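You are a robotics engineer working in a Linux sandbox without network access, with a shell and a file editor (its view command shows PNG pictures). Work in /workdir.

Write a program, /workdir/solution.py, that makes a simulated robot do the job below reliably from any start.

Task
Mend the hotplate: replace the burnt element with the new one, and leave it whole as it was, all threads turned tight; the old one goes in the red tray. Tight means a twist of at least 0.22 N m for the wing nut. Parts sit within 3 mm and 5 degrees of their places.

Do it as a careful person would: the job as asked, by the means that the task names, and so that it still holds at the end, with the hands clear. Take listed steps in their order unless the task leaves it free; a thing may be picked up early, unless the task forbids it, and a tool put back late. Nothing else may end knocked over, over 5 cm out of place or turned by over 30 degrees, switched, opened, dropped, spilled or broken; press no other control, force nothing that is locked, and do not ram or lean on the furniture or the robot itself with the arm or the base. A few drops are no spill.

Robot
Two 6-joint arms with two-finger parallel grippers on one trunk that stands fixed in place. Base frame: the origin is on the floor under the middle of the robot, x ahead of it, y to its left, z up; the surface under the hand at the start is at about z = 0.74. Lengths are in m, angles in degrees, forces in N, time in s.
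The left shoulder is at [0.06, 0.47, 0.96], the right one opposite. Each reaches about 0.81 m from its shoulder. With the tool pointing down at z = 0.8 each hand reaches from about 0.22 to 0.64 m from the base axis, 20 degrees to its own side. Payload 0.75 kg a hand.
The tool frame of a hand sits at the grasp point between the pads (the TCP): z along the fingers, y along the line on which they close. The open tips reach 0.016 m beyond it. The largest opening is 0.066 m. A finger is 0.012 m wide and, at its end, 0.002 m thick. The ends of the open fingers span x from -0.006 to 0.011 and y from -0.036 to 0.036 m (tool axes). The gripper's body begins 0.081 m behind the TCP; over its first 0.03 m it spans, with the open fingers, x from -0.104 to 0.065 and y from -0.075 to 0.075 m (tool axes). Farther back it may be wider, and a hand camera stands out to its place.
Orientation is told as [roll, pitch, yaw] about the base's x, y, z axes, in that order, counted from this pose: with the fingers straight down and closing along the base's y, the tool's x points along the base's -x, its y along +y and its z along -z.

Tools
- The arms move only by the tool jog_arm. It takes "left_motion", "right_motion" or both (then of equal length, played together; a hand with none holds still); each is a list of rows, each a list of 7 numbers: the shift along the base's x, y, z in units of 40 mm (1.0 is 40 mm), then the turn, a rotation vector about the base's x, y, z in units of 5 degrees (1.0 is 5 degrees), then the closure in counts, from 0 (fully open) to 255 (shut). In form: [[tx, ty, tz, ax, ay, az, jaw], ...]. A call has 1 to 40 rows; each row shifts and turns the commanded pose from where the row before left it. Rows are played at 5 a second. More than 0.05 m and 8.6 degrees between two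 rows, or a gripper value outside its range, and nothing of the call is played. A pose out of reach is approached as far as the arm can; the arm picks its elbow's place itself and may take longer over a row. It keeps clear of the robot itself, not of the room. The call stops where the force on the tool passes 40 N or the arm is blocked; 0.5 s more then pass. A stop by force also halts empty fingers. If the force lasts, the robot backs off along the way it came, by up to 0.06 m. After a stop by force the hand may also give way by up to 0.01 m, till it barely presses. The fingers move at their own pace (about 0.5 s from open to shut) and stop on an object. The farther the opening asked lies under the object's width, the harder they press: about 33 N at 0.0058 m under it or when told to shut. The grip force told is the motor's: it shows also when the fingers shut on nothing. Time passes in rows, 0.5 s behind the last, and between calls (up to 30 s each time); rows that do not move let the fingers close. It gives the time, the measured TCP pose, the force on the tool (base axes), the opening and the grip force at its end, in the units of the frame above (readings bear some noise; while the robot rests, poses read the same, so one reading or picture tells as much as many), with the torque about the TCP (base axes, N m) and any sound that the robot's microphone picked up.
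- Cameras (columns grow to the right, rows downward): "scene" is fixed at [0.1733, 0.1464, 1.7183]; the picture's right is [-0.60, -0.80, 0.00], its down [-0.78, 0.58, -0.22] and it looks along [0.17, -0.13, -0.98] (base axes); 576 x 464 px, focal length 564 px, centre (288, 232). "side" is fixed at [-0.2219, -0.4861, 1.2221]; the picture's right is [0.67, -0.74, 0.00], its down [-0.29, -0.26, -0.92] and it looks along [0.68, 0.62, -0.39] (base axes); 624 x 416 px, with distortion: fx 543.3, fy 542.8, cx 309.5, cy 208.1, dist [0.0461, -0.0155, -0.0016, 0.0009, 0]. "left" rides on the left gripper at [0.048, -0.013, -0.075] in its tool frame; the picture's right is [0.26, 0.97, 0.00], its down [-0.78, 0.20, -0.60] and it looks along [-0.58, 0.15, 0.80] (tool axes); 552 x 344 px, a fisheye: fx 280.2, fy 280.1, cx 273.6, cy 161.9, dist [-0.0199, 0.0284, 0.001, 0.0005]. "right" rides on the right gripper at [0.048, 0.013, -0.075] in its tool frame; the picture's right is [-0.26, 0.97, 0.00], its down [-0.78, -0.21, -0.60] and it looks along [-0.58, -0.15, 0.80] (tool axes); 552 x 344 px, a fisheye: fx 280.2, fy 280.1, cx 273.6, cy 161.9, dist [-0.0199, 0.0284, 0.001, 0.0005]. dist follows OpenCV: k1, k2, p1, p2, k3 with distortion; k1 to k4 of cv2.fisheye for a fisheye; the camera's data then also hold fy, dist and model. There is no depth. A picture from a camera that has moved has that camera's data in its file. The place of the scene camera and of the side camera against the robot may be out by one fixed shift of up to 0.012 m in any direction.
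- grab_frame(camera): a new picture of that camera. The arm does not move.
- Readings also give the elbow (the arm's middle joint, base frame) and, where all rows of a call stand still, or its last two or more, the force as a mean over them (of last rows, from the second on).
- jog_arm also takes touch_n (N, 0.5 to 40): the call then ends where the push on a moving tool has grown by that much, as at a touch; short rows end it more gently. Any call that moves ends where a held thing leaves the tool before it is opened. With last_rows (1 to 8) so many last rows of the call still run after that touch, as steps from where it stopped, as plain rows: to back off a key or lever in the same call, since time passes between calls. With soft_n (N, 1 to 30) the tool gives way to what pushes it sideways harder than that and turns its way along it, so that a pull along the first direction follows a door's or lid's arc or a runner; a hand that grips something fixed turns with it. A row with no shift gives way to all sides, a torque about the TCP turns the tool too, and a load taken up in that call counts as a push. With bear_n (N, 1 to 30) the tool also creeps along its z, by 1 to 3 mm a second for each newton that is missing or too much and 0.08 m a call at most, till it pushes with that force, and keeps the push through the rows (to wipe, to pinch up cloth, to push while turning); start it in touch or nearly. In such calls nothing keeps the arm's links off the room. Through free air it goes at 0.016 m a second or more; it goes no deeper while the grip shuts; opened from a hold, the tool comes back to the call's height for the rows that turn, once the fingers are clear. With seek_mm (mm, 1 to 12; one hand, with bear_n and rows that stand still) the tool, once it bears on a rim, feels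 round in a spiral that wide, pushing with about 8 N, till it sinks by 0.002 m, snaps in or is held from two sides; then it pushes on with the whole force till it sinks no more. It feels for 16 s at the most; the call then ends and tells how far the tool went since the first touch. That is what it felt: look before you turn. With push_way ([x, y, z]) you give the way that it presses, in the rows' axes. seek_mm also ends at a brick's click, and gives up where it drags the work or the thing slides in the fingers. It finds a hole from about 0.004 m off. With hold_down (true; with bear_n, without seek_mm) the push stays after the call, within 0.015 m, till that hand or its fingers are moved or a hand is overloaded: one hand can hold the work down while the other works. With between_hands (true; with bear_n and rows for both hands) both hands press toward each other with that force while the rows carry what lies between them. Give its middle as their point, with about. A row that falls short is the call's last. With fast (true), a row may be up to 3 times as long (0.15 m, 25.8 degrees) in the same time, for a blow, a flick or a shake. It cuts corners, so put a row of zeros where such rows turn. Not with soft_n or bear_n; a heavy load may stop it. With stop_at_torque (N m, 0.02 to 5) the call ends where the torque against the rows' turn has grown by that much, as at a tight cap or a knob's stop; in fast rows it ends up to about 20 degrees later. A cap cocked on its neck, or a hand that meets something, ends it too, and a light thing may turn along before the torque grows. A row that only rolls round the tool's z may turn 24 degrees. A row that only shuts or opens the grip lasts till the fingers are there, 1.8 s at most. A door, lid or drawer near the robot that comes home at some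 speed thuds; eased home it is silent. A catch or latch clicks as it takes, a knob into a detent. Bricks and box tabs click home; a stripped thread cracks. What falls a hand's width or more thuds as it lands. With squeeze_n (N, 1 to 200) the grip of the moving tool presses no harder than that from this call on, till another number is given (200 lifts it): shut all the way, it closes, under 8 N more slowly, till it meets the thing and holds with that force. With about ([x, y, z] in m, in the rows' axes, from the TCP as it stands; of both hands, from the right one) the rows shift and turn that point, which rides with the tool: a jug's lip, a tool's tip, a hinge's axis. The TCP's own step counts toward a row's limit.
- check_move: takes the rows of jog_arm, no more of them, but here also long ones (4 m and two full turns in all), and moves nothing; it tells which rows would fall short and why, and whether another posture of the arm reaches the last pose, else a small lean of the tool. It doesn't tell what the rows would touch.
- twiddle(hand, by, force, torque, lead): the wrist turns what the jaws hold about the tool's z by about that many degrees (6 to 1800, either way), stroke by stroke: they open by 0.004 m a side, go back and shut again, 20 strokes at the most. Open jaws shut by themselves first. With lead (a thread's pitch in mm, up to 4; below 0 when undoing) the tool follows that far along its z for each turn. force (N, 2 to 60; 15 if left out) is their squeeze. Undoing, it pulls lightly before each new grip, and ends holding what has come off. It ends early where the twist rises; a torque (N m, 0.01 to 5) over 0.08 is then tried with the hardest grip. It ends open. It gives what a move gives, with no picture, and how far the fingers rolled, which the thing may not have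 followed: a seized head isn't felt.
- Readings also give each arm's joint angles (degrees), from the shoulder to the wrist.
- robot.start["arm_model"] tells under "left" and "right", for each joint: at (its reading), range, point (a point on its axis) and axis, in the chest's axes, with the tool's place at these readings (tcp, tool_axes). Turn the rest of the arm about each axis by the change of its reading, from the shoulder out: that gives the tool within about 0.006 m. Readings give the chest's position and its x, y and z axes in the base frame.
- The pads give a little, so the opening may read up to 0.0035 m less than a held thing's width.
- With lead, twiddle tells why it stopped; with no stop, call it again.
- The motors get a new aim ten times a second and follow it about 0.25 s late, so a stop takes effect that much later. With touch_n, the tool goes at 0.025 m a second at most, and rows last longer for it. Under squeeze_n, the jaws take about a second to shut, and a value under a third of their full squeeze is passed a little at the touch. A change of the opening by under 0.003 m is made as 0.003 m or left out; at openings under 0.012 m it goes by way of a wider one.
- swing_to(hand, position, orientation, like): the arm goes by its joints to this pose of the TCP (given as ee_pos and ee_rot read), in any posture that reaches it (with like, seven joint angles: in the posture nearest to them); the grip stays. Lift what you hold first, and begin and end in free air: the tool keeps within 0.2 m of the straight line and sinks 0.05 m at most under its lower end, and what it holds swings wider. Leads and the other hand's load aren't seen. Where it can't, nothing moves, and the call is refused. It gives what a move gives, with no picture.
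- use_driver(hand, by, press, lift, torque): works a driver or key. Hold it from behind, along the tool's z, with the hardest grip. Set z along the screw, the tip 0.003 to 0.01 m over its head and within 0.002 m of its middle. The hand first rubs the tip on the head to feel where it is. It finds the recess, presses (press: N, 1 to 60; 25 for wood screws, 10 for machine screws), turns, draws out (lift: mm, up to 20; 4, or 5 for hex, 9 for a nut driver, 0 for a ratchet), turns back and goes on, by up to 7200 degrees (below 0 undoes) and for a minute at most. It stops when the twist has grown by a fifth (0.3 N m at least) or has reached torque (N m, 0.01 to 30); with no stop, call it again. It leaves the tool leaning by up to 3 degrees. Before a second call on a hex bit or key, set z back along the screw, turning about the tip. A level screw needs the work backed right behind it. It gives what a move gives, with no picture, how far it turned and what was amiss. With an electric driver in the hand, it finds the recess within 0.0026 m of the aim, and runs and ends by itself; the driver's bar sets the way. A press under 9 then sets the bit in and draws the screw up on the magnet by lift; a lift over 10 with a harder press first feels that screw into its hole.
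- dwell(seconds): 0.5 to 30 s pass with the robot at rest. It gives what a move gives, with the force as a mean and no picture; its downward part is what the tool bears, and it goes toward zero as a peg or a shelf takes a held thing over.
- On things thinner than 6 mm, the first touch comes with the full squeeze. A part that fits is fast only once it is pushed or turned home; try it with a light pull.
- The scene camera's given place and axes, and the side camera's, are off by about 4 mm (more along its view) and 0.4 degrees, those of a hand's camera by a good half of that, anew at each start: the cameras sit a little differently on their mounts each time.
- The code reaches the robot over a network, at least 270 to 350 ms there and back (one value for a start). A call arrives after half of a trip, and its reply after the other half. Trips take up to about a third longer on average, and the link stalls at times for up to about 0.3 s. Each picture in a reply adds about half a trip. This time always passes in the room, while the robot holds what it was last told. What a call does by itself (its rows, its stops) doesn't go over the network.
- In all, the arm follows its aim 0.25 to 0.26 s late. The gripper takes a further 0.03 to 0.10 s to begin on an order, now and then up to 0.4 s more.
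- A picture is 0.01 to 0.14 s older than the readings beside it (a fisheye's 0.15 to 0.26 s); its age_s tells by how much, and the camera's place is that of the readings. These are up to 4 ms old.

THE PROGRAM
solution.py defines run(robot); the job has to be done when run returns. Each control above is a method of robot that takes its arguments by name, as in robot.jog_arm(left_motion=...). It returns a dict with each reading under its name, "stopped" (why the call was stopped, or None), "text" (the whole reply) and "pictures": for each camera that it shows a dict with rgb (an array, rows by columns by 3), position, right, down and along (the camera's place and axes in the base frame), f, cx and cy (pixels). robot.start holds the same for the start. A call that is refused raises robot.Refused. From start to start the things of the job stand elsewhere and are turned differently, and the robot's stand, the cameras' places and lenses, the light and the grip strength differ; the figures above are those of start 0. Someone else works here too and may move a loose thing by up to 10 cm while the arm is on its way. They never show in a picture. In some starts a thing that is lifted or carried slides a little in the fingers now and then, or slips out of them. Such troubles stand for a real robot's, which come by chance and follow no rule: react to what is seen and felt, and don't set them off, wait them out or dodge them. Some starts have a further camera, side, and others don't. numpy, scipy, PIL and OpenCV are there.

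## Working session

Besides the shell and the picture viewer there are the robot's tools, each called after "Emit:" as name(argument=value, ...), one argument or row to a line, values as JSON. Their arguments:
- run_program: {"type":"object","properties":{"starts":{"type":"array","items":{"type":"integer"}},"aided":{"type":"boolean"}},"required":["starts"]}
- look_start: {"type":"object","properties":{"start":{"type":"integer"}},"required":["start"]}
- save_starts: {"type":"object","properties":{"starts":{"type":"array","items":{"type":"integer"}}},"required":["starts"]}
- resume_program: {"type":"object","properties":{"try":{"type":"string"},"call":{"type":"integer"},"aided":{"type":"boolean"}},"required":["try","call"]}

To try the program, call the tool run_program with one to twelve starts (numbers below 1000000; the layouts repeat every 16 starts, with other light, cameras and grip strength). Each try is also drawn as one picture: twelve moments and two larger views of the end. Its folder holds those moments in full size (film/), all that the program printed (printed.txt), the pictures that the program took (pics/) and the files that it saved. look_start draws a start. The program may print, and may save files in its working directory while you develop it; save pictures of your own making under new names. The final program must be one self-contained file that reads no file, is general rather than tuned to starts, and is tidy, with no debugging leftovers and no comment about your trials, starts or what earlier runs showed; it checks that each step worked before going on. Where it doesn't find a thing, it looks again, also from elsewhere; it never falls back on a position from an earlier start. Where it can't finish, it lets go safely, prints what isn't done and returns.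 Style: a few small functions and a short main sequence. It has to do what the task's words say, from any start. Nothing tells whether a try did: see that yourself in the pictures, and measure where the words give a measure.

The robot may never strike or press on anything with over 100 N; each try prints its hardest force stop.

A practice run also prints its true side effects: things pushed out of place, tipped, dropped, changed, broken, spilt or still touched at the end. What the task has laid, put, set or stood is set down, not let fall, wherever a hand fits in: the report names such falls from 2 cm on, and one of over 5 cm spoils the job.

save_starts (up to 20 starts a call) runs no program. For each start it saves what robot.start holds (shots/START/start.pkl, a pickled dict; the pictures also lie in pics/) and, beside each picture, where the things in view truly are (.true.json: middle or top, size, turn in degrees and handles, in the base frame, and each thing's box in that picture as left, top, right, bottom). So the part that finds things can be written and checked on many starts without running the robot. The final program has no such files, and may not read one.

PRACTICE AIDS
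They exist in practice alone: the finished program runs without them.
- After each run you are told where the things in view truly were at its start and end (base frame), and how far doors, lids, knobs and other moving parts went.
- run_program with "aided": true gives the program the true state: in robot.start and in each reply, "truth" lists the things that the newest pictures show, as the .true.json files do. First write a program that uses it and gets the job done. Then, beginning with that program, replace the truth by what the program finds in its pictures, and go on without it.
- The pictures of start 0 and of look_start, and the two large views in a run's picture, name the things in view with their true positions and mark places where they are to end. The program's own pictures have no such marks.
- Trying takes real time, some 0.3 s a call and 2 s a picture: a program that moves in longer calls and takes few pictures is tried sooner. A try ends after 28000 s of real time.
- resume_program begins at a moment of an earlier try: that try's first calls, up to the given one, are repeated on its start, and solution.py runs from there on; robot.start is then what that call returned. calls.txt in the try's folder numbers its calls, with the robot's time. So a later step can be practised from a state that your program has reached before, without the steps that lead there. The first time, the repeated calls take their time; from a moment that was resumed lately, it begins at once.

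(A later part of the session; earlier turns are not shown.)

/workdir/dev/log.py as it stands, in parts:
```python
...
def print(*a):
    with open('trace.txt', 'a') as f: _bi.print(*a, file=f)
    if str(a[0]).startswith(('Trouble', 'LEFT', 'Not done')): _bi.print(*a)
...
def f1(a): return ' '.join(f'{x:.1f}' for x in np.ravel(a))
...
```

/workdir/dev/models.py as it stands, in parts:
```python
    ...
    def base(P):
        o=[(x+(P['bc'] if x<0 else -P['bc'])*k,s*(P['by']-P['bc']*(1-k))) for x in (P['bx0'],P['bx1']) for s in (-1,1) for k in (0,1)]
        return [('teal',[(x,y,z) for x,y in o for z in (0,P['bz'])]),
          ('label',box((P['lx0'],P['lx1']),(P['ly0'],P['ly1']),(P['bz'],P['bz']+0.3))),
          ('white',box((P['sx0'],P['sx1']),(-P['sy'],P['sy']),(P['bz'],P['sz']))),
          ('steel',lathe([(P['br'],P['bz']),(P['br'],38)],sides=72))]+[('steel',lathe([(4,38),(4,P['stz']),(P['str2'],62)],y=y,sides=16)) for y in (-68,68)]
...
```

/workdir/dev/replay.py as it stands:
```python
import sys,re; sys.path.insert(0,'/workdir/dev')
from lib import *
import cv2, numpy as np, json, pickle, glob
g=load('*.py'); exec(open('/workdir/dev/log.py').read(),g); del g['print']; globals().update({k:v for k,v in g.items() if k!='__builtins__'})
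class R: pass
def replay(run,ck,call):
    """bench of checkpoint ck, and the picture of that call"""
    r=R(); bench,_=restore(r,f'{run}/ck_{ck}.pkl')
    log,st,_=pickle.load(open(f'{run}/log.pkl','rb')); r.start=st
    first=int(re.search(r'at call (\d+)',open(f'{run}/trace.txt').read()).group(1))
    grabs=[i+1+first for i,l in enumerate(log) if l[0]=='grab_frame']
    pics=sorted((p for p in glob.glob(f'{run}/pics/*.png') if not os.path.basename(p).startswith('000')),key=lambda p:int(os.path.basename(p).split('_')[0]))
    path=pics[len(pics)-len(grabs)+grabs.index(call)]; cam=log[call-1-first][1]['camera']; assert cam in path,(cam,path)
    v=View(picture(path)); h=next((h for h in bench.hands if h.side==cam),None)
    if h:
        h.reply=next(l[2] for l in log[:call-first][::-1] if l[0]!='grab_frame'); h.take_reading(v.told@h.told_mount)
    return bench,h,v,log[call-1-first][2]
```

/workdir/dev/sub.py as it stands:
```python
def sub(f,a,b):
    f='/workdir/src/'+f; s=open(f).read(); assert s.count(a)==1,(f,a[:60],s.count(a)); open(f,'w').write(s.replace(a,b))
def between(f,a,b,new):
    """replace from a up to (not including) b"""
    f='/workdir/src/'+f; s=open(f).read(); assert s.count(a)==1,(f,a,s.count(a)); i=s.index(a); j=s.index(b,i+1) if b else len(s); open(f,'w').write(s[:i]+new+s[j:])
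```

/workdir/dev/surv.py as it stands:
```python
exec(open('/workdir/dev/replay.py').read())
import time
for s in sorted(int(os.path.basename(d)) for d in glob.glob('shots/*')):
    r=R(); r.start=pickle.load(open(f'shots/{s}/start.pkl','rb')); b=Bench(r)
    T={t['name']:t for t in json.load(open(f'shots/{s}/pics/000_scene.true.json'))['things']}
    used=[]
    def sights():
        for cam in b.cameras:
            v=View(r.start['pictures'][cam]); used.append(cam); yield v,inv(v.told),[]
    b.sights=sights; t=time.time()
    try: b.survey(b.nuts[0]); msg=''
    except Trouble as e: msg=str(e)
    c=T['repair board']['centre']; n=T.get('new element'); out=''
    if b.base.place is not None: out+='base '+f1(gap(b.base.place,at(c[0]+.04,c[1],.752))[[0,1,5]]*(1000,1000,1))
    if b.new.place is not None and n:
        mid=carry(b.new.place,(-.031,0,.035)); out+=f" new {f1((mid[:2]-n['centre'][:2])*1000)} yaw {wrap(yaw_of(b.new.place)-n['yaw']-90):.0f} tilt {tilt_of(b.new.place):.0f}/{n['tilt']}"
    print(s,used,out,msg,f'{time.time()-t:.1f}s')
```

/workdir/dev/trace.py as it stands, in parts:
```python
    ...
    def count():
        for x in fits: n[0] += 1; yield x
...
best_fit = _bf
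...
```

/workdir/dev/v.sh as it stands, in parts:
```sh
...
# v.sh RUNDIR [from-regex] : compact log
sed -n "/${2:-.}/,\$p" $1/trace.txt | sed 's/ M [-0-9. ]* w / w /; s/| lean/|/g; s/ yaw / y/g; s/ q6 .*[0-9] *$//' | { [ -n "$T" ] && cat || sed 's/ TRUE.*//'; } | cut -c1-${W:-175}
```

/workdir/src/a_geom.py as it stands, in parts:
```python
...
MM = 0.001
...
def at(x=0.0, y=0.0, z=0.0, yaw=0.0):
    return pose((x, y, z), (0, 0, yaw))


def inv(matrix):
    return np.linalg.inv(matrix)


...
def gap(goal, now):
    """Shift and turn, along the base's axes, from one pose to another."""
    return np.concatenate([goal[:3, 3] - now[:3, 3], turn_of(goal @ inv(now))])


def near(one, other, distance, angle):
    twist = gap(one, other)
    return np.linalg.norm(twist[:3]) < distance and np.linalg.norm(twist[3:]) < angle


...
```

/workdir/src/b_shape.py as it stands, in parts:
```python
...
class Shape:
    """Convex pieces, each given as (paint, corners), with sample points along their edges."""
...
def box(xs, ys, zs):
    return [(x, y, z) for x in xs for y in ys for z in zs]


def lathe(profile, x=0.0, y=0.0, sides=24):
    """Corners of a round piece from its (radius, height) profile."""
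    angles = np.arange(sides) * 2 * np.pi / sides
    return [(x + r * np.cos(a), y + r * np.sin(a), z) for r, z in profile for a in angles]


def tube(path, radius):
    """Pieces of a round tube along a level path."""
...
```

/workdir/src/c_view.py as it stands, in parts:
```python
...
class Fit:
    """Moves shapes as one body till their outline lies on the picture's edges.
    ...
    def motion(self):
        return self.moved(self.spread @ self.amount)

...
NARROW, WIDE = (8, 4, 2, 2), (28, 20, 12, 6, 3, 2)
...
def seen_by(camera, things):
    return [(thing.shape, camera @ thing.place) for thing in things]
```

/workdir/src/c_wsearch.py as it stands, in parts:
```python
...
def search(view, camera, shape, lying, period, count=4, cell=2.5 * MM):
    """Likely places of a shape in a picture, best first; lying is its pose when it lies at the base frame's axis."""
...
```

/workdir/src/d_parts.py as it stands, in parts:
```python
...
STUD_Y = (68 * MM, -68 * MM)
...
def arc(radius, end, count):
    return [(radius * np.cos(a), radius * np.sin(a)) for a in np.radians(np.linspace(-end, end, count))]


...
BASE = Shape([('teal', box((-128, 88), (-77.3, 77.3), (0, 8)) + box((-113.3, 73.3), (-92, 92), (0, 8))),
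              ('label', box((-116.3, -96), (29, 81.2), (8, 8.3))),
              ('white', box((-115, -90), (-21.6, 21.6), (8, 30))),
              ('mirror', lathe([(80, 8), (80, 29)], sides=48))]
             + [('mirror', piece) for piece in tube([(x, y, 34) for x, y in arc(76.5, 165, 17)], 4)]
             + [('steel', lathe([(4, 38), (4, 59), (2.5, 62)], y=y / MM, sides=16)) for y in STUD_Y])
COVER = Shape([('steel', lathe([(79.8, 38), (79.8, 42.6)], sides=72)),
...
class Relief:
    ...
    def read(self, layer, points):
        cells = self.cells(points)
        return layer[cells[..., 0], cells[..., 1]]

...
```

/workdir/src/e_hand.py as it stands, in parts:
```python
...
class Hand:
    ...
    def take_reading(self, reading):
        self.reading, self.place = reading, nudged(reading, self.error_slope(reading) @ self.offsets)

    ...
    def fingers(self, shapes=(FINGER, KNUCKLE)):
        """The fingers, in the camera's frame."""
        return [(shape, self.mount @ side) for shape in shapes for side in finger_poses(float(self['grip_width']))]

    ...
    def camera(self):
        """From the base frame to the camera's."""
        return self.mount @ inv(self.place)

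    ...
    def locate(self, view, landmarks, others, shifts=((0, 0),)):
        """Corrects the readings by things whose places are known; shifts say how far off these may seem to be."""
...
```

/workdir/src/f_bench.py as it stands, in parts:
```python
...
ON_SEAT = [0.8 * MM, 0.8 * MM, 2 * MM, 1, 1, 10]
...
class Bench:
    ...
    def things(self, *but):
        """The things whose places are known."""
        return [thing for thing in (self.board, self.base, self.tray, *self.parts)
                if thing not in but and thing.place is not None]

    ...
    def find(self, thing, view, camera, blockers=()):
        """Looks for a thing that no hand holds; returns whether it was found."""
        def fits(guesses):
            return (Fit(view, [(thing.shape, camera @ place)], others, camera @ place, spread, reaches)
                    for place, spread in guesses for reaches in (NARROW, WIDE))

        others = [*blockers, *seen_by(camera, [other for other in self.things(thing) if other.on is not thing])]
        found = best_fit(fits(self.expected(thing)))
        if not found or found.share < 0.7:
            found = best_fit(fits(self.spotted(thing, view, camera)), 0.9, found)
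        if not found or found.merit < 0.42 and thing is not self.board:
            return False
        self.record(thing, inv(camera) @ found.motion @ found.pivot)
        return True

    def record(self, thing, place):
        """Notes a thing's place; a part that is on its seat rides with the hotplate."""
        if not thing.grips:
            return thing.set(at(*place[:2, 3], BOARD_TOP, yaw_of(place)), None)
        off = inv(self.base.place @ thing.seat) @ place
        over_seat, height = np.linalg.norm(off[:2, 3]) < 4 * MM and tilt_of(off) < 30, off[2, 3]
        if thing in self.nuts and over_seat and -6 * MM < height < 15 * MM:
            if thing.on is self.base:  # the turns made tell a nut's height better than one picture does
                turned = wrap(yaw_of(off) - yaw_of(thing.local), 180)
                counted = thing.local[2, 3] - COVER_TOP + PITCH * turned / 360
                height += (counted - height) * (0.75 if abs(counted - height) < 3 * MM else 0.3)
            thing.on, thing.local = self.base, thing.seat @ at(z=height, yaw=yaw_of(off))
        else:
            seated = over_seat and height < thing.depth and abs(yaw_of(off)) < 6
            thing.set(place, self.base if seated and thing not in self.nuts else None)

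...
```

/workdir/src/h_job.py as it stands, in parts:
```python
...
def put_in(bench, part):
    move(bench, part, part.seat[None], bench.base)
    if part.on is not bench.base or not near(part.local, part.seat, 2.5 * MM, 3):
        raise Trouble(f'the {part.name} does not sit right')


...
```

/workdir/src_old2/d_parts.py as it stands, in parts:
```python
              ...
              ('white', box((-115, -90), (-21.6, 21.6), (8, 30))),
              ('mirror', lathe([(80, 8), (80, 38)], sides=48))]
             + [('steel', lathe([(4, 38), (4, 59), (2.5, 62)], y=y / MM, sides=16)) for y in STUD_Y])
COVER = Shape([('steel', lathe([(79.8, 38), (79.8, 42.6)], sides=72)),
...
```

View /tmp/a.png

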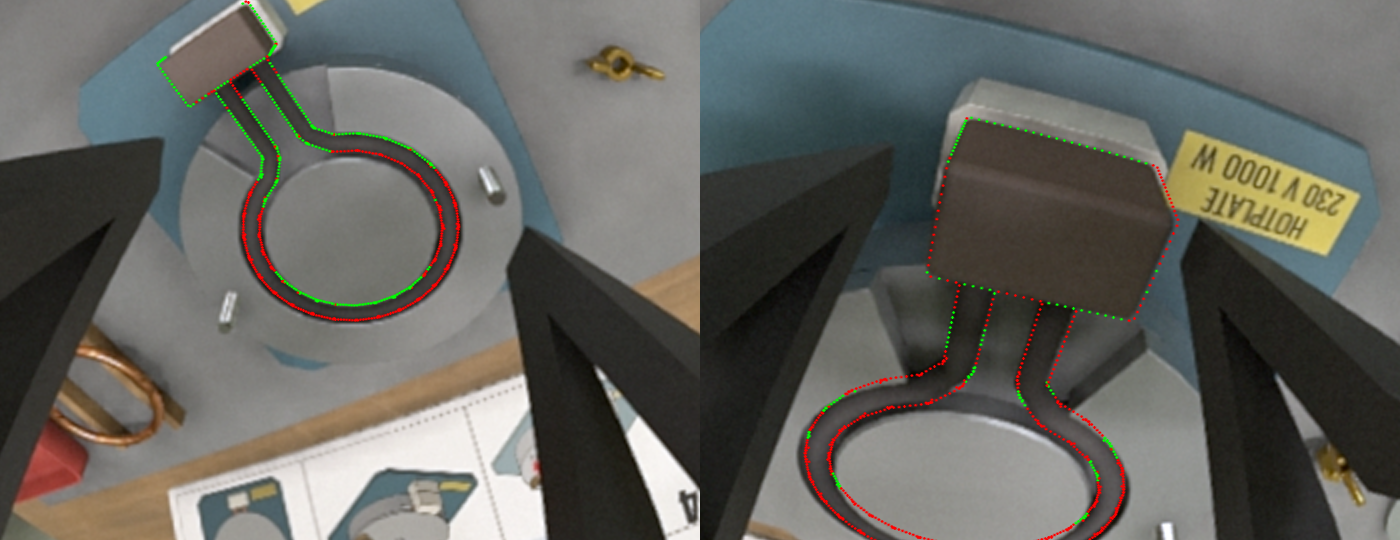

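```bash
cd /workdir && cat > /tmp/e1.py <<'E'
exec(open('/workdir/dev/sub.py').read())
sub('d_parts.py','''              ('mirror', lathe([(80, 8), (80, 29)], sides=48))]
             + [('mirror', piece) for piece in tube([(x, y, 34) for x, y in arc(76.5, 165, 17)], 4)]
''','''              ('mirror', lathe([(80, 8), (80, 38)], sides=48))]
''')
E
python3 /tmp/e1.py
grep -n -B9 -A1 "Trouble" runs/018_start6/trace.txt | sed 's/ TRUE.*//; s/ M [-0-9. ]* w / w /; s/| lean/|/g' | cut -c1-190 | head -40; echo; grep -B12 -A14 "does not sit" runs/020_start25/trace.txt | sed 's/ M [-0-9. ]* w / w /; s/| lean/|/g' | cut -c1-220
```

```text
356-[890.6 #481] left go miss -1.4 -0.4 0.5 0.1 0.0 -0.5 (-102.5 0.3 68.5 | -0.1 0.1 yaw 0.2) F 0.4 -1.3 2.3 w 37.4 q6 51.3 
357-     #482 loc left hotplate 0.90/272/n1 d 0.0 -0.1 -0.2 0.0 -0.0 0.1
358-     #482 held new element True 0.86/591/n1 off -1.4 0.1 -1.0 -0.0 0.3 -0.2 at (1.1 0.7 18.8 | 0.2 0.0 yaw 0.4)
359-[897.3 #486] settled 4 miss -0.2 0.0 0.7 0.0 -0.4 -0.3 (-103.7 -0.1 63.2 | 0.1 0.1 yaw 0.1) F 5.1 -7.4 -6.1 w 37.4 q6 51.2 
360-[904.9 #491] forced 5 left -1.6 (-103.2 -0.0 55.8 | 0.6 -0.2 yaw 0.2) F -0.4 1.6 2.9 w 37.4 q6 50.9 
361-[922.8 #503] forced 12 left -0.1 (-102.9 -0.6 45.9 | -0.5 0.2 yaw -0.1) F -5.0 5.5 31.4 w 37.4 q6 51.3 
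362-[929.7 #506] left go miss -0.2 -0.3 -2.0 0.1 -0.0 -0.2 (-102.8 0.1 83.2 | -0.4 0.3 yaw 0.1) F 0.5 -0.6 -7.5 w 55.5 q6 51.4 
363-     #507 loc left hotplate 0.89/297/n1 d -0.3 -0.3 -0.3 0.1 0.0 -0.1
364-     #507 find new element True 0.59/579/n10 d -4.1 -0.1 3.7 0.2 1.3 1.1 at (-4.0 -0.2 3.7 | 1.3 -0.1 yaw 1.1) on None
365:Trouble: the new element does not sit right.
366-[936.6 #509] left go miss -1.0 0.3 -2.0 -0.0 -0.1 -0.1 (-101.4 -1.2 116.7 | -0.6 0.3 yaw 0.2) F 0.0 0.4 -6.2 w 55.5 q6 51.4 

     #485 held new element slide 1.8 0.90/594/n1 off -1.6 0.3 -0.8 -0.1 -0.2 -0.8 at (0.9 -2.8 41.1 | -0.1 0.5 yaw -0.1) TRUE [([0.409, 0.078, 0.83], -90.0, 0)]
[960.3 #486] left go miss -0.4 1.4 -3.1 0.3 0.2 0.1 (-101.3 -1.4 72.6 | -0.7 0.6 yaw -1.1) F 2.2 -1.4 1.7 w 37.5 q6 54.2 
     #487 loc left hotplate 0.90/262/n1 d 0.1 0.2 0.2 0.1 0.0 0.0
     #487 held new element slide 1.9 0.88/590/n1 off -1.7 0.3 -0.8 -0.1 -0.1 -0.8 at (0.6 -1.7 22.7 | -0.1 0.2 yaw -0.1) TRUE [([0.408, 0.079, 0.812], -90.0, 0)]
[964.0 #489] settled 2 miss -0.1 0.4 -0.5 -0.4 -0.3 0.0 (-101.7 -0.4 65.5 | -0.3 -0.0 yaw -1.0) F -8.0 9.7 1.0 w 37.5 q6 54.2 
[968.4 #492] forced 3 left 0.4 (-101.3 -0.3 58.8 | 0.1 -0.2 yaw -1.0) F -2.7 4.4 1.4 w 37.5 q6 54.0 
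[985.2 #503] forced 11 left 1.1 (-100.6 -0.5 48.0 | -0.8 0.5 yaw -0.9) F 0.6 0.1 34.6 w 37.5 q6 54.4 
     #505 loc left hotplate 0.86/238/n1 d -0.1 -0.1 -0.2 0.0 0.0 0.0
     #505 held new element slide 2.7 0.53/572/n18 off -1.6 0.3 -2.1 0.2 0.2 -0.4 at (0.4 -1.3 -1.2 | 0.3 0.3 yaw -0.3) TRUE [([0.408, 0.08, 0.788], -90.0, 0)]
[995.8 #507] left go miss 0.2 -1.1 1.9 -0.3 0.0 0.0 (-101.3 -0.5 81.7 | -0.8 0.2 yaw -0.8) F -0.1 -0.5 -5.7 w 55.4 q6 54.6 
     #508 loc left hotplate 0.89/296/n1 d 0.1 0.3 -0.4 0.1 0.0 -0.1
     #508 find new element True 0.64/733/n16 d -0.8 -0.5 2.6 0.5 -0.4 0.1 at (-0.8 -0.5 2.6 | -0.4 -0.5 yaw 0.1) on hotplate TRUE [([0.408, 0.08, 0.788], -90.0, 0)]
Trouble: the new element does not sit right.
[1003.5 #510] left go miss -0.7 0.1 2.5 -0.4 -0.3 -0.1 (-99.8 -1.7 111.1 | -0.6 -0.0 yaw -0.8) F -0.5 1.4 -6.9 w 55.4 q6 54.6 
[1007.6 #511] left go miss -0.8 -0.6 -0.7 0.1 -0.0 0.2 (-178.4 369.0 190.7 | 0.0 0.1 yaw 0.4) F 9.2 -1.7 1.0 w 55.4 q6 5.3 
     #512 find hotplate True 0.91/557/n1 d 0.4 -0.8 0.0 0.0 0.0 0.5 at (445.9 80.2 752.0 | 0.0 0.0 yaw -0.0) on None TRUE [([0.419, 0.08, 0.783], -90.0, 0)]
     #512 find tray True 0.93/438/n1 d 0.1 -0.0 0.0 0.0 0.0 -0.0 at (-21.8 -367.6 0.0 | 0.0 0.0 yaw -0.2) on None TRUE [([0.42, -0.287, 0.767], -90.0, 0)]
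     #512 find board True 0.90/317/n1 d 0.1 -0.1 0.0 0.0 0.0 -0.1 at (1.1 0.4 0.0 | 0.0 0.0 yaw 0.1) on None TRUE [([0.4, 0.08, 0.754], -90.0, 0)]
     #512 find burnt element True 0.92/803/n1 d 1.9 0.1 1.5 0.1 0.1 0.3 at (7.0 -367.4 -20.6 | 5.2 0.5 yaw 0.1) on None TRUE [([0.418, -0.286, 0.768], -90.0, 5)]
     #512 find new element True 0.67/784/n12 d 1.2 0.1 0.8 -1.0 1.1 -0.2 at (0.4 -0.4 3.5 | 0.6 0.4 yaw -0.1) on hotplate TRUE [([0.408, 0.08, 0.788], -90.0, 0)]
     #512 find cover True 1.00/352/n1 d 0.0 -0.1 -0.0 -0.0 0.0 -0.0 at (-4.9 335.7 -37.2 | 0.2 -0.3 yaw -0.1) on None TRUE [([0.433, 0.413, 0.769], -90.0, 0)]
     #512 find left wing nut True 0.96/138/n1 d -0.1 0.1 -0.1 0.4 0.3 -0.1 at (-7.8 195.8 0.7 | 4.5 -1.4 yaw 2.2) on None TRUE [([0.43, 0.272, 0.763], -89.0, 0), ([0.375, 0.269, 0.763], 60.0, 0)]
     #512 find right wing nut True 0.92/139/n1 d 0.4 0.2 -0.1 0.2 -0.7 0.2 at (-61.8 192.1 0.5 | -3.6 2.2 yaw 148.9) on None TRUE [([0.43, 0.272, 0.763], -89.0, 0), ([0.375, 0.269, 0.763], 60.0, 0)]
  plan new element left w37 cost 0.5 from (-101.5 0.1 54.6 | 0.6 0.4 yaw -0.1) to (-102.5 -0.0 50.0 | -0.0 0.0 yaw -0.0) last True 0.1s
[1017.6 #514] left go miss 0.3 -1.0 -1.0 0.3 0.3 0.2 (-60.4 60.5 201.0 | -0.3 0.3 yaw -46.7) F -8.4 10.1 -2.7 w 66.1 q6 0.4 
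     #515 loc left hotplate 0.89/366/n1 d 1.0 -0.9 0.3 -0.2 -0.1 0.5
     #515 loc left hotplate 0.89/364/n1 d -0.0 -0.2 -0.0 0.0 0.0 0.1
```

```bash
cd /workdir && for s in 17 23 25 26; do grep -B9 -A1 "does not come off" runs/020_start$s/trace.txt | grep -v " loc " | sed 's/ M [-0-9. ]* w / w /; s/| lean/|/g; s/, (\[.*//' | cut -c1-200; echo; done; grep -h "forced" runs/020_start*/trace.txt | wc -l
```

```text
[192.0 #96] left go miss 0.2 -0.2 0.4 -0.3 -0.4 0.3 (-0.2 68.2 112.3 | 0.4 -0.3 yaw -40.6) F -0.9 0.8 -6.1 w 54.9 q6 0.2 
     #97 find left wing nut True 0.97/134/n1 d 0.0 0.0 0.2 0.0 0.0 -1.3 at (-0.0 68.0 50.9 | 0.0 0.0 yaw -41.6) on hotplate TRUE [([0.389, 0.199, 0.814], -132.0, 0)
[195.3 #98] left go miss 0.1 -0.1 0.2 0.1 0.1 0.1 (-0.1 68.1 79.6 | -0.1 0.1 yaw -41.7) F -2.0 2.5 2.2 w 54.9 q6 -0.4 
     #99 find left wing nut True 0.93/130/n1 d 0.0 0.0 0.1 0.0 0.0 -0.3 at (-0.0 68.0 50.9 | 0.0 0.0 yaw -42.0) on hotplate TRUE [([0.389, 0.199, 0.814], -132.0, 0)
[198.8 #101] settled 2 miss 0.6 0.3 0.5 -0.3 -0.5 -0.2 (-0.6 67.7 72.4 | 0.5 -0.3 yaw -41.8) F -7.1 6.7 3.1 w 54.9 q6 -0.4 
[200.9 #102] gripped (-0.3 67.6 72.2 | 0.5 -0.3 yaw -41.8) F -9.6 7.7 1.8 w 36.9 q6 -0.4 
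[207.0 #106] forced 4 left 11.1 (-0.8 67.5 72.6 | 0.7 -0.5 yaw -41.8) F 6.3 -6.2 -20.5 w 36.9 q6 -0.4 
Trouble: the left wing nut does not come off.
[213.1 #109] left go miss -1.6 1.4 3.0 -0.1 -0.1 -0.1 (1.3 66.2 99.9 | 0.7 -0.7 yaw -41.7) F -0.2 0.4 -5.7 w 51.8 q6 -0.2 

[196.9 #97] left go miss -1.3 -0.5 1.5 0.1 -0.3 -0.1 (1.3 68.5 111.2 | 0.3 0.1 yaw -38.2) F -0.1 1.1 -6.3 w 54.7 q6 -4.0 
     #98 find left wing nut True 0.97/131/n1 d 0.0 0.0 0.0 0.0 0.0 -1.2 at (-0.0 68.0 50.7 | 0.0 0.0 yaw -39.5) on hotplate TRUE [([0.39, 0.198, 0.814], -130.0, 0)
[200.2 #99] left go miss 0.7 -0.5 1.4 0.1 -0.5 0.1 (-0.7 68.5 78.3 | 0.5 0.1 yaw -39.6) F 0.1 0.2 3.5 w 54.7 q6 -5.1 
     #100 find left wing nut True 0.91/129/n1 d 0.0 0.0 0.1 0.0 0.0 -0.1 at (-0.0 68.0 50.8 | 0.0 0.0 yaw -39.6) on hotplate TRUE [([0.39, 0.198, 0.814], -130.0, 0)
[207.3 #104] settled 4 miss 0.7 0.1 -0.7 0.2 -0.6 -0.1 (-0.7 67.9 73.5 | 0.6 0.2 yaw -39.5) F 1.2 -0.9 2.0 w 54.7 q6 -5.1 
[209.4 #105] gripped (-0.7 68.3 73.2 | 0.6 0.2 yaw -39.5) F 1.2 -2.1 4.6 w 36.9 q6 -5.2 
[215.6 #109] forced 4 left 11.5 (-1.8 68.7 73.2 | 1.1 -0.1 yaw -39.5) F 2.6 -4.1 -21.6 w 36.9 q6 -5.1 
Trouble: the left wing nut does not come off.
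[221.8 #112] left go miss 2.0 -1.3 2.6 -0.5 -0.6 0.0 (-3.8 70.4 100.6 | 1.7 -0.5 yaw -39.5) F -1.0 1.0 -5.6 w 51.9 q6 -5.2 

[208.5 #104] left go miss 1.1 -2.0 2.0 -0.4 -0.4 -0.3 (-1.1 70.0 110.7 | 0.4 -0.4 yaw -39.6) F -0.3 0.2 -5.7 w 54.6 q6 0.4 
     #105 find left wing nut True 0.92/131/n1 d 0.0 0.0 0.1 0.0 0.0 -1.2 at (0.0 68.0 50.8 | 0.0 0.0 yaw -41.1) on hotplate TRUE [([0.44, 0.148, 0.814], -131.0, 0)
[211.9 #106] left go miss -1.8 -0.3 -3.3 0.1 0.2 0.0 (1.8 68.3 83.1 | -0.2 0.1 yaw -41.1) F -0.6 0.2 3.2 w 54.6 q6 -0.7 
     #107 find left wing nut True 0.92/129/n1 d 0.0 0.0 -0.0 0.0 0.0 -0.0 at (0.0 68.0 50.8 | 0.0 0.0 yaw -41.1) on hotplate TRUE [([0.44, 0.148, 0.814], -131.0, 0)
[215.5 #109] settled 2 miss 0.1 0.1 -1.1 -0.5 -0.5 0.1 (-0.1 67.9 73.9 | 0.5 -0.5 yaw -41.2) F -3.9 2.4 2.3 w 54.6 q6 -0.4 
[217.6 #110] gripped (0.3 68.7 73.3 | 0.6 -0.7 yaw -41.2) F -4.4 2.9 4.1 w 36.7 q6 -0.5 
[225.2 #115] forced 5 left 9.5 (-0.2 68.8 75.2 | 0.9 -1.0 yaw -41.1) F 0.7 -1.9 -20.1 w 36.7 q6 -0.5 
Trouble: the left wing nut does not come off.
[231.7 #118] left go miss 0.6 -1.1 4.0 -0.6 -0.3 -0.1 (-0.8 70.9 101.3 | 1.1 -1.9 yaw -41.2) F -1.1 0.7 -5.9 w 51.8 q6 -0.3 

[221.1 #108] left go miss 2.2 -2.9 2.4 -0.1 -0.2 0.1 (-2.2 70.9 110.3 | 0.2 -0.1 yaw -40.0) F 0.5 0.4 -5.3 w 55.0 q6 1.2 
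     #109 find left wing nut True 0.94/131/n1 d 0.0 0.0 0.1 0.0 0.0 -2.1 at (0.0 68.0 50.8 | 0.0 0.0 yaw -41.9) on hotplate TRUE [([0.44, 0.148, 0.814], -132.0, 0)
[224.3 #110] left go miss -0.3 -1.9 -0.7 0.2 0.1 0.3 (0.3 69.9 80.5 | -0.1 0.2 yaw -42.2) F -1.0 2.2 2.7 w 55.0 q6 -0.9 
     #111 find left wing nut True 0.85/129/n1 d 0.0 0.0 0.1 0.0 0.0 -0.2 at (0.0 68.0 50.9 | 0.0 0.0 yaw -42.1) on hotplate TRUE [([0.44, 0.148, 0.814], -132.0, 0)
[226.4 #112] settled 1 miss -0.1 -0.3 -0.4 -0.0 -0.2 0.3 (0.1 68.3 73.2 | 0.2 -0.0 yaw -42.4) F -2.1 0.2 2.9 w 55.0 q6 -0.9 
[228.5 #113] gripped (0.1 68.2 73.1 | 0.2 -0.1 yaw -42.4) F -1.2 1.0 5.8 w 36.7 q6 -0.8 
[234.7 #117] forced 4 left 11.4 (-0.3 68.0 73.2 | 0.4 -0.1 yaw -42.4) F 0.3 -1.8 -20.4 w 36.7 q6 -0.9 
Trouble: the left wing nut does not come off.
[241.2 #120] left go miss 0.8 -0.7 3.3 -0.4 -0.5 0.0 (-0.9 69.0 100.0 | 0.8 -0.5 yaw -42.5) F 0.2 -0.5 -5.5 w 51.9 q6 -0.9 

143
```

```bash
cd /workdir && cat > /tmp/t.py <<'E'
import re,sys,glob
for d in sorted(glob.glob('runs/020_start*'),key=lambda d:int(d.split('start')[1])):
    t=open(d+'/trace.txt').read()
    for name in ('left','right'):
        seg=t.split(f'== take_off {name} wing nut')[1].split('== checkpoint')[0]
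        first=seg.split('  plan ')[0]
        n=first.count('gripped')
        zs=re.findall(r'find %s wing nut True.*? at \([-\d.]+ [-\d.]+ ([-\d.]+) .*?yaw ([-\d.]+)\)'%name,first)
        f=re.search(r'forced (\d+) left ([-\d.]+).*? F [-\d.]+ [-\d.]+ ([-\d.]+)',seg)
        print(d[-7:],name,n,' '.join(z for z,_ in zs[-4:]),'yaw',' '.join(y for _,y in zs[-16:-12]),'..',zs[-1][1],f.groups(),'TROUBLE' if 'come off' in seg else '', 'STOP' if 'torque' in first else '')
E
python3 /tmp/t.py
```

```text
start15 left 13 48.8 49.4 50.1 50.7 yaw 0.1 0.4 -0.1 -0.4 .. -36.4 ('7', '-0.8', '-5.0')  
start15 right 14 49.1 49.8 50.4 50.7 yaw 0.1 0.1 0.0 111.1 .. 131.6 ('6', '-0.7', '-3.7')  
start16 left 13 49.0 49.6 50.2 50.7 yaw -0.4 0.0 0.0 -0.4 .. -33.3 ('7', '0.2', '-6.3')  
start16 right 14 49.2 49.8 50.4 50.6 yaw 0.6 -0.2 -0.0 110.1 .. 133.2 ('8', '-4.0', '-3.6')  
start17 left 12 49.0 49.7 50.3 50.7 yaw -0.5 0.5 -0.2 .. 138.7 ('4', '11.1', '-20.5') TROUBLE 
start17 right 14 49.2 49.7 50.4 50.6 yaw 0.6 -0.1 -0.1 106.0 .. 123.3 ('4', '-1.2', '-5.6')  
start18 left 13 49.3 50.0 50.6 50.8 yaw 0.1 -0.4 -0.0 -0.2 .. -28.2 ('7', '0.0', '-7.0')  
start18 right 14 49.3 49.9 50.6 50.8 yaw -0.6 -0.2 -0.3 114.2 .. 137.2 ('6', '-0.2', '-1.8')  
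start19 left 13 48.9 49.5 50.2 50.8 yaw -2.0 -0.0 -0.1 -0.2 .. -33.5 ('7', '-1.2', '-6.6')  
start19 right 14 49.2 49.8 50.4 50.7 yaw 0.3 -0.2 -0.1 109.6 .. 133.1 ('7', '-0.6', '-6.4')  
start20 left 13 49.2 49.9 50.5 50.8 yaw 0.8 0.3 0.0 -0.1 .. -39.4 ('6', '0.4', '-7.5')  
start20 right 14 49.3 49.9 50.6 50.8 yaw -0.0 0.1 -0.1 106.5 .. 130.6 ('6', '-0.2', '-5.1')  
start21 left 13 49.0 49.6 50.2 50.7 yaw 0.5 0.3 -0.3 -0.2 .. -34.4 ('6', '-0.4', '-3.7')  
start21 right 14 49.2 49.8 50.5 50.6 yaw -0.1 -0.2 -0.1 111.7 .. 133.5 ('4', '-0.2', '-2.0')  
start22 left 13 49.3 49.8 50.4 50.8 yaw 0.8 0.1 -0.4 -0.0 .. -36.8 ('7', '-3.6', '-5.4')  
start22 right 14 49.3 49.9 50.5 50.7 yaw 0.3 -0.3 -0.1 110.1 .. 128.7 ('6', '-1.3', '-5.5')  
start23 left 12 48.7 49.4 50.1 50.7 yaw -0.2 0.4 -0.3 .. 140.7 ('4', '11.5', '-21.6') TROUBLE 
start23 right 14 49.2 49.9 50.6 50.8 yaw 0.5 -0.1 -0.1 106.3 .. 128.7 ('4', '-0.2', '-4.1')  
start24 left 13 49.2 49.8 50.4 50.8 yaw -0.6 0.4 0.1 -0.2 .. -27.6 ('7', '-1.0', '-5.2')  
start24 right 14 49.2 49.8 50.4 50.7 yaw -0.1 0.4 0.1 115.6 .. 139.0 ('5', '-2.2', '-4.2')  
start25 left 12 48.8 49.4 50.1 50.7 yaw 0.7 0.1 -0.2 .. 138.9 ('5', '9.5', '-20.1') TROUBLE 
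start25 right 14 49.2 49.8 50.4 50.6 yaw 0.1 -0.1 0.0 106.2 .. 128.8 ('3', '-2.4', '-5.2')  STOP
start26 left 12 49.0 49.6 50.2 50.7 yaw -0.2 0.7 -0.3 .. 139.2 ('4', '11.4', '-20.4') TROUBLE 
start26 right 14 48.8 49.5 50.1 50.6 yaw -0.1 -0.1 -0.0 106.3 .. 131.8 ('3', '0.1', '-5.1')  
```

```bash
cd /workdir && cat > dev/y6.py <<'E'
exec(open('/workdir/dev/replay.py').read())
def ring(inner,outer,zs,end,count):
    a,b=arc(inner,end,count),arc(outer,end,count)
    return [[(x,y,z) for x,y in (a[i],a[i+1],b[i],b[i+1]) for z in zs] for i in range(count-1)]
common=[('teal', box((-128, 88), (-77.3, 77.3), (0, 8)) + box((-113.3, 73.3), (-92, 92), (0, 8))),('label', box((-116.3, -96), (29, 81.2), (8, 8.3))),('white', box((-115, -90), (-21.6, 21.6), (8, 30)))]+[('steel', lathe([(4, 38), (4, 59), (2.5, 62)], y=y / MM, sides=16)) for y in STUD_Y]
V={'solid':BASE,
 'soot33':Shape(common+[('mirror',lathe([(80,8),(80,32)],sides=48)),('soot',lathe([(56,31),(56,33)])),('mirror',lathe([(39,8),(39,38)]))]+[('mirror',p) for p in ring(55,80,(8,38),180,19)]),
}
def cases(kind):
    for d in sorted(glob.glob('runs/018_start*')+glob.glob('runs/020_start*')):
        t=open(d+'/trace.txt').read()
        if kind=='new':
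            if '== put_in new' not in t: continue
            seg=t.split('== put_in new')[1].split('== checkpoint')[0].split('Trouble: the new element does not sit')[0]
            yield d,5,int(re.findall(r'#(\d+) find new element',seg)[-1])
        elif '018' in d:
            seg=t.split('== take_out burnt')[1].split('gripped')[0]
            for c in re.findall(r'#(\d+) find burnt element',seg)[::2]: yield d,4,int(c)
for kind in sys.argv[1:]:
  for d,ck,call in cases(kind):
    b,h,v,rep=replay(d,ck,call)
    if h is None: continue
    el=b.new if kind=='new' else b.burnt
    for p in (b.new,b.burnt):
        if p is not el: p.on=p.local=None
    el.on,el.local=b.base,at(); out=[]
    for name,S in V.items():
        b.base.shape=S; off,dou=h.offsets.copy(),h.doubt.copy()
        l=h.locate(v,[b.base],b.things(b.base)); 
        others=[*h.fingers(),*seen_by(h.camera,b.things(el))]
        f=best_fit(Fit(v,[(el.shape,h.camera@el.place)],others,h.camera@el.place,ON_SEAT,r) for r in (NARROW,WIDE))
        out.append(f'{name} loc {l.share:.2f} fit {f.share:.2f}/{f.count} {f1(gap(inv(h.camera)@f.motion@f.pivot,el.place)*[1000,1000,1000,1,1,1])}')
        h.offsets,h.doubt=off,dou; h.take_reading(h.reading)
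    print(d[5:],' | '.join(out))
E
python3 dev/y6.py new burnt
```

```text
018_start10 solid loc 0.86 fit 0.79/62 -0.0 -0.2 0.1 0.2 0.1 0.2 | soot33 loc 0.86 fit 0.51/523 -0.1 -0.4 0.7 0.5 -0.0 0.0
018_start11 solid loc 0.88 fit 0.77/96 0.2 -0.4 1.5 -0.5 -0.5 -0.3 | soot33 loc 0.88 fit 0.53/526 0.1 -0.2 0.9 0.5 -0.2 -0.6
018_start12 solid loc 0.90 fit 0.94/79 -0.3 0.3 -0.8 -0.2 0.4 0.1 | soot33 loc 0.89 fit 0.61/486 0.2 1.6 0.7 0.6 -0.3 0.5
018_start13 solid loc 0.92 fit 0.82/137 -0.2 -0.6 1.0 -0.5 -0.3 -0.3 | soot33 loc 0.92 fit 0.64/448 0.5 1.1 0.5 -0.3 -0.5 0.7
018_start14 solid loc 0.87 fit 0.81/62 0.1 -0.1 -0.1 0.2 0.0 0.3 | soot33 loc 0.87 fit 0.57/501 0.8 -1.5 0.1 0.2 -0.4 -0.5
018_start2 solid loc 0.91 fit 0.95/61 -0.1 -0.2 -0.1 0.1 -0.1 -0.1 | soot33 loc 0.93 fit 0.55/507 0.4 -0.3 0.5 1.1 -0.6 -0.6
018_start3 solid loc 0.91 fit 0.86/64 -0.0 -0.1 0.2 0.0 0.1 0.2 | soot33 loc 0.89 fit 0.49/527 0.4 -0.5 1.2 0.3 -0.5 -0.2
018_start4 solid loc 0.91 fit 0.85/62 -0.0 -0.1 -0.1 0.1 -0.0 0.1 | soot33 loc 0.92 fit 0.57/494 0.5 -1.4 0.1 -0.0 -0.4 -0.6
018_start6 solid loc 0.89 fit 0.72/78 -0.1 -0.0 0.3 -0.0 0.1 0.4 | soot33 loc 0.90 fit 0.56/509 0.2 -1.4 0.2 -0.4 -0.0 -0.2
018_start7 solid loc 0.90 fit 0.87/60 0.0 -0.1 -0.1 0.1 0.1 0.2 | soot33 loc 0.87 fit 0.54/507 1.0 -0.6 0.7 0.6 -0.6 -0.3
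018_start8 solid loc 0.89 fit 0.89/65 -0.1 -0.2 0.0 0.2 -0.1 -0.2 | soot33 loc 0.90 fit 0.54/518 0.5 -1.4 0.5 0.6 -0.5 -1.1
018_start9 solid loc 0.88 fit 0.77/70 0.0 -0.1 0.1 0.1 0.1 0.2 | soot33 loc 0.86 fit 0.56/509 -0.0 0.5 0.8 1.6 -0.3 -0.2
020_start16 solid loc 0.89 fit 0.92/61 -0.0 -0.0 0.1 -0.2 0.0 0.3 | soot33 loc 0.87 fit 0.58/494 0.2 0.5 0.1 1.4 -0.1 -0.1
020_start21 solid loc 0.88 fit 0.73/156 -0.0 0.8 1.1 1.0 -0.3 0.1 | soot33 loc 0.88 fit 0.58/481 0.6 -2.0 0.0 0.6 -0.2 -1.3
020_start24 solid loc 0.84 fit 0.78/72 0.1 -0.3 -0.2 0.5 0.1 -0.0 | soot33 loc 0.89 fit 0.65/482 1.0 -2.4 -0.5 0.3 -0.3 -1.1
020_start25 solid loc 0.90 fit 0.56/323 -0.7 0.3 2.2 0.4 -0.3 0.6 | soot33 loc 0.90 fit 0.56/503 0.7 -1.4 0.5 1.0 -0.3 -0.9
020_start26 solid loc 0.91 fit 0.75/154 -0.2 -0.1 1.5 -0.7 -0.5 0.6 | soot33 loc 0.93 fit 0.52/503 0.6 -0.1 0.3 0.7 -0.4 -0.1
018_start10 solid loc 0.86 fit 0.81/134 0.3 -0.1 -1.2 0.1 0.1 0.2 | soot33 loc 0.84 fit 0.81/138 0.3 -0.0 -1.2 0.1 0.1 0.3
018_start10 solid loc 0.85 fit 0.68/109 0.2 0.0 -0.2 0.2 -0.1 -0.0 | soot33 loc 0.86 fit 0.66/229 0.4 0.1 -0.3 0.2 -0.1 0.1
018_start11 solid loc 0.79 fit 0.83/129 0.8 -0.0 -1.9 -0.1 0.2 -0.6 | soot33 loc 0.78 fit 0.83/131 0.8 -0.0 -1.9 -0.1 0.2 -0.5
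018_start11 solid loc 0.91 fit 0.65/101 0.4 0.1 -0.7 -0.3 -0.0 0.1 | soot33 loc 0.90 fit 0.67/229 0.4 -0.2 -0.3 -0.0 -0.1 0.0
018_start12 solid loc 0.90 fit 0.82/134 0.4 0.2 -0.8 -0.1 -0.2 0.5 | soot33 loc 0.85 fit 0.79/268 0.6 0.7 1.9 -0.5 -0.8 0.6
018_start12 solid loc 0.88 fit 0.73/112 0.1 -0.0 -0.4 0.2 -0.1 -0.0 | soot33 loc 0.89 fit 0.69/229 0.4 0.1 -0.2 0.3 -0.2 -0.0
018_start13 solid loc 0.87 fit 0.81/132 0.3 0.0 -0.8 0.0 -0.0 0.2 | soot33 loc 0.85 fit 0.80/137 0.3 0.0 -0.8 0.0 -0.0 0.2
018_start13 solid loc 0.92 fit 0.76/108 -0.2 -0.1 -0.3 0.1 0.1 -0.0 | soot33 loc 0.91 fit 0.70/236 0.2 0.3 -0.0 0.4 -0.1 0.1
018_start14 solid loc 0.90 fit 0.79/108 0.3 0.2 -0.7 -0.1 -0.0 0.5 | soot33 loc 0.84 fit 0.85/217 0.5 0.2 2.3 -0.7 -0.7 0.4
018_start14 solid loc 0.86 fit 0.75/111 0.2 -0.1 -0.4 0.1 -0.1 0.0 | soot33 loc 0.87 fit 0.68/234 0.4 0.1 -0.1 0.2 -0.2 0.1
018_start2 solid loc 0.90 fit 0.86/133 0.4 0.2 -0.6 -0.1 -0.0 0.5 | soot33 loc 0.86 fit 0.81/276 0.6 0.5 2.4 -0.7 -0.7 0.5
018_start2 solid loc 0.91 fit 0.74/108 -0.1 -0.1 -0.4 0.2 0.1 -0.0 | soot33 loc 0.89 fit 0.70/236 0.2 0.5 -0.1 0.6 -0.2 0.2
018_start3 solid loc 0.90 fit 0.83/104 0.1 0.2 -0.6 -0.1 0.2 0.4 | soot33 loc 0.84 fit 0.83/106 0.1 0.2 -0.6 -0.1 0.2 0.4
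018_start3 solid loc 0.89 fit 0.79/111 0.2 -0.1 -0.9 0.1 0.1 -0.0 | soot33 loc 0.86 fit 0.69/233 0.4 0.1 -0.1 0.3 -0.2 0.1
018_start4 solid loc 0.86 fit 0.73/106 0.2 0.1 -0.9 -0.2 0.2 0.6 | soot33 loc 0.82 fit 0.75/110 0.2 0.2 -1.0 -0.2 0.2 0.6
018_start4 solid loc 0.89 fit 0.78/109 0.2 -0.0 -0.6 0.2 0.0 -0.1 | soot33 loc 0.89 fit 0.70/227 0.4 0.2 -0.3 0.3 -0.2 0.0
018_start6 solid loc 0.91 fit 0.75/103 0.2 0.2 -1.1 -0.2 0.2 0.7 | soot33 loc 0.81 fit 0.81/253 1.1 0.4 3.1 -0.9 -0.4 0.4
018_start6 solid loc 0.85 fit 0.69/108 0.3 -0.0 -1.0 0.2 0.1 0.0 | soot33 loc 0.88 fit 0.67/229 0.6 0.2 -0.3 0.3 -0.2 0.1
018_start7 solid loc 0.89 fit 0.77/106 0.1 0.1 -0.6 -0.2 0.1 0.3 | soot33 loc 0.85 fit 0.79/110 0.1 0.1 -0.5 -0.1 0.2 0.3
018_start7 solid loc 0.91 fit 0.79/109 0.1 -0.1 -0.7 0.2 0.0 -0.0 | soot33 loc 0.90 fit 0.70/228 0.4 0.4 -0.3 0.3 -0.1 0.2
018_start8 solid loc 0.89 fit 0.85/131 0.1 0.1 -0.3 0.0 -0.1 0.3 | soot33 loc 0.84 fit 0.78/318 0.4 0.5 2.2 -0.4 -0.7 0.5
018_start8 solid loc 0.84 fit 0.83/109 0.1 -0.1 -0.8 -0.0 0.1 0.0 | soot33 loc 0.82 fit 0.71/228 0.4 0.0 -0.3 0.1 -0.2 0.1
018_start9 solid loc 0.91 fit 0.80/132 0.4 0.0 -0.9 -0.0 -0.1 0.5 | soot33 loc 0.87 fit 0.81/226 0.6 0.2 2.0 -0.9 -0.6 0.5
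018_start9 solid loc 0.89 fit 0.71/108 -0.0 -0.1 -0.7 0.2 0.2 -0.1 | soot33 loc 0.90 fit 0.64/232 0.3 -0.1 -0.4 0.5 0.1 -0.2
```

```bash
cd /workdir && python3 - <<'E'
s=open('dev/y6.py').read()
i=s.index("V={"); j=s.index("def cases")
s=s[:i]+"V={str(z):Shape(common+[('mirror',lathe([(80,8),(80,z)],sides=48))]) for z in (39,40)}\n"+s[j:]
open('dev/y6.py','w').write(s)
E
python3 dev/y6.py new
```

```text
018_start10 39 loc 0.86 fit 0.79/62 -0.0 -0.2 0.1 0.2 0.1 0.2 | 40 loc 0.86 fit 0.79/62 -0.0 -0.2 0.1 0.2 0.1 0.2
018_start11 39 loc 0.88 fit 0.79/63 -0.0 0.0 0.2 -0.3 -0.0 -0.1 | 40 loc 0.88 fit 0.79/63 -0.0 0.0 0.2 -0.3 -0.0 -0.1
018_start12 39 loc 0.90 fit 0.98/58 -0.1 0.1 0.1 -0.3 0.0 0.1 | 40 loc 0.90 fit 0.98/58 -0.1 0.1 0.1 -0.3 0.0 0.1
018_start13 39 loc 0.92 fit 0.96/57 -0.2 0.0 0.3 -0.2 -0.1 -0.1 | 40 loc 0.93 fit 0.96/57 -0.2 0.0 0.3 -0.2 -0.1 -0.0
018_start14 39 loc 0.87 fit 0.81/62 0.1 -0.1 -0.0 0.2 0.0 0.3 | 40 loc 0.87 fit 0.79/62 0.1 -0.1 -0.0 0.2 0.0 0.3
018_start2 39 loc 0.91 fit 0.93/61 -0.1 -0.2 -0.1 0.1 -0.1 -0.1 | 40 loc 0.91 fit 0.95/61 -0.1 -0.2 -0.1 0.1 -0.1 -0.1
018_start3 39 loc 0.90 fit 0.86/64 -0.0 -0.1 0.2 0.0 0.1 0.1 | 40 loc 0.91 fit 0.86/64 0.0 -0.1 0.1 0.0 0.1 0.1
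018_start4 39 loc 0.91 fit 0.85/62 -0.0 -0.1 -0.1 0.1 -0.0 0.1 | 40 loc 0.91 fit 0.87/62 -0.0 -0.1 -0.1 0.1 -0.0 0.1
018_start6 39 loc 0.89 fit 0.75/71 -0.1 -0.1 0.3 0.0 0.1 0.3 | 40 loc 0.89 fit 0.75/71 -0.1 -0.1 0.3 -0.0 0.1 0.3
018_start7 39 loc 0.90 fit 0.87/60 0.0 -0.1 -0.1 0.1 0.1 0.2 | 40 loc 0.90 fit 0.87/60 0.0 -0.1 -0.1 0.1 0.1 0.2
018_start8 39 loc 0.89 fit 0.89/65 -0.1 -0.2 0.0 0.2 -0.1 -0.2 | 40 loc 0.89 fit 0.89/65 -0.1 -0.2 0.0 0.2 -0.1 -0.2
018_start9 39 loc 0.88 fit 0.77/70 -0.0 -0.1 0.2 0.1 0.1 0.2 | 40 loc 0.89 fit 0.77/70 0.0 -0.1 0.1 0.1 0.1 0.2
020_start16 39 loc 0.89 fit 0.92/61 -0.0 -0.0 0.1 -0.2 0.0 0.3 | 40 loc 0.89 fit 0.92/61 -0.0 -0.0 0.1 -0.2 0.1 0.3
020_start21 39 loc 0.88 fit 0.79/72 0.1 -0.2 -0.3 0.2 0.1 -0.2 | 40 loc 0.88 fit 0.79/72 0.1 -0.2 -0.3 0.2 0.1 -0.2
020_start24 39 loc 0.84 fit 0.78/72 0.1 -0.3 -0.2 0.5 0.1 -0.0 | 40 loc 0.84 fit 0.78/72 0.1 -0.3 -0.2 0.5 0.1 -0.0
020_start25 39 loc 0.90 fit 0.75/71 -0.1 -0.2 0.1 0.4 0.0 0.1 | 40 loc 0.90 fit 0.75/71 -0.1 -0.2 0.1 0.4 0.0 0.1
020_start26 39 loc 0.91 fit 0.85/62 -0.2 0.0 0.4 -0.2 -0.1 0.4 | 40 loc 0.91 fit 0.89/62 -0.2 0.0 0.4 -0.2 -0.1 0.4
```

```bash
cd /workdir && cat > /tmp/e1.py <<'E'
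exec(open('/workdir/dev/sub.py').read())
sub('d_parts.py',"lathe([(80, 8), (80, 38)], sides=48))]","lathe([(80, 8), (80, 39.5)], sides=48))]")
sub('f_bench.py','''        if not found or found.share < 0.7:
''','''        if not found or found.share < (0.58 if thing.on is self.base else 0.7):
''')
sub('f_bench.py','''                height += (counted - height) * (0.75 if abs(counted - height) < 3 * MM else 0.3)
''','''                height = np.clip(counted, height - 2 * MM, height + 2 * MM)
''')
sub('h_job.py','near(part.local, part.seat, 2.5 * MM, 3)','near(part.local, part.seat, 2.8 * MM, 3)')
E
python3 /tmp/e1.py; python3 dev/surv.py | awk '{print $1,$(NF-1),$NF}' | tr '\n' ';'; python3 dev/build.py dev/log.py dev/trace.py
```

```text
0 1/0 3.8s;1 0/0 5.4s;2 0/0 5.0s;3 1/0 4.5s;4 1/0 4.7s;5 5/5 6.0s;6 15/16 6.2s;7 14/15 4.4s;8 15/15 3.6s;9 0/0 7.1s;10 13/13 6.3s;11 1/0 5.0s;12 3/3 5.1s;13 1/0 3.9s;14 7/0 4.2s;15 1/2 4.2s;
```

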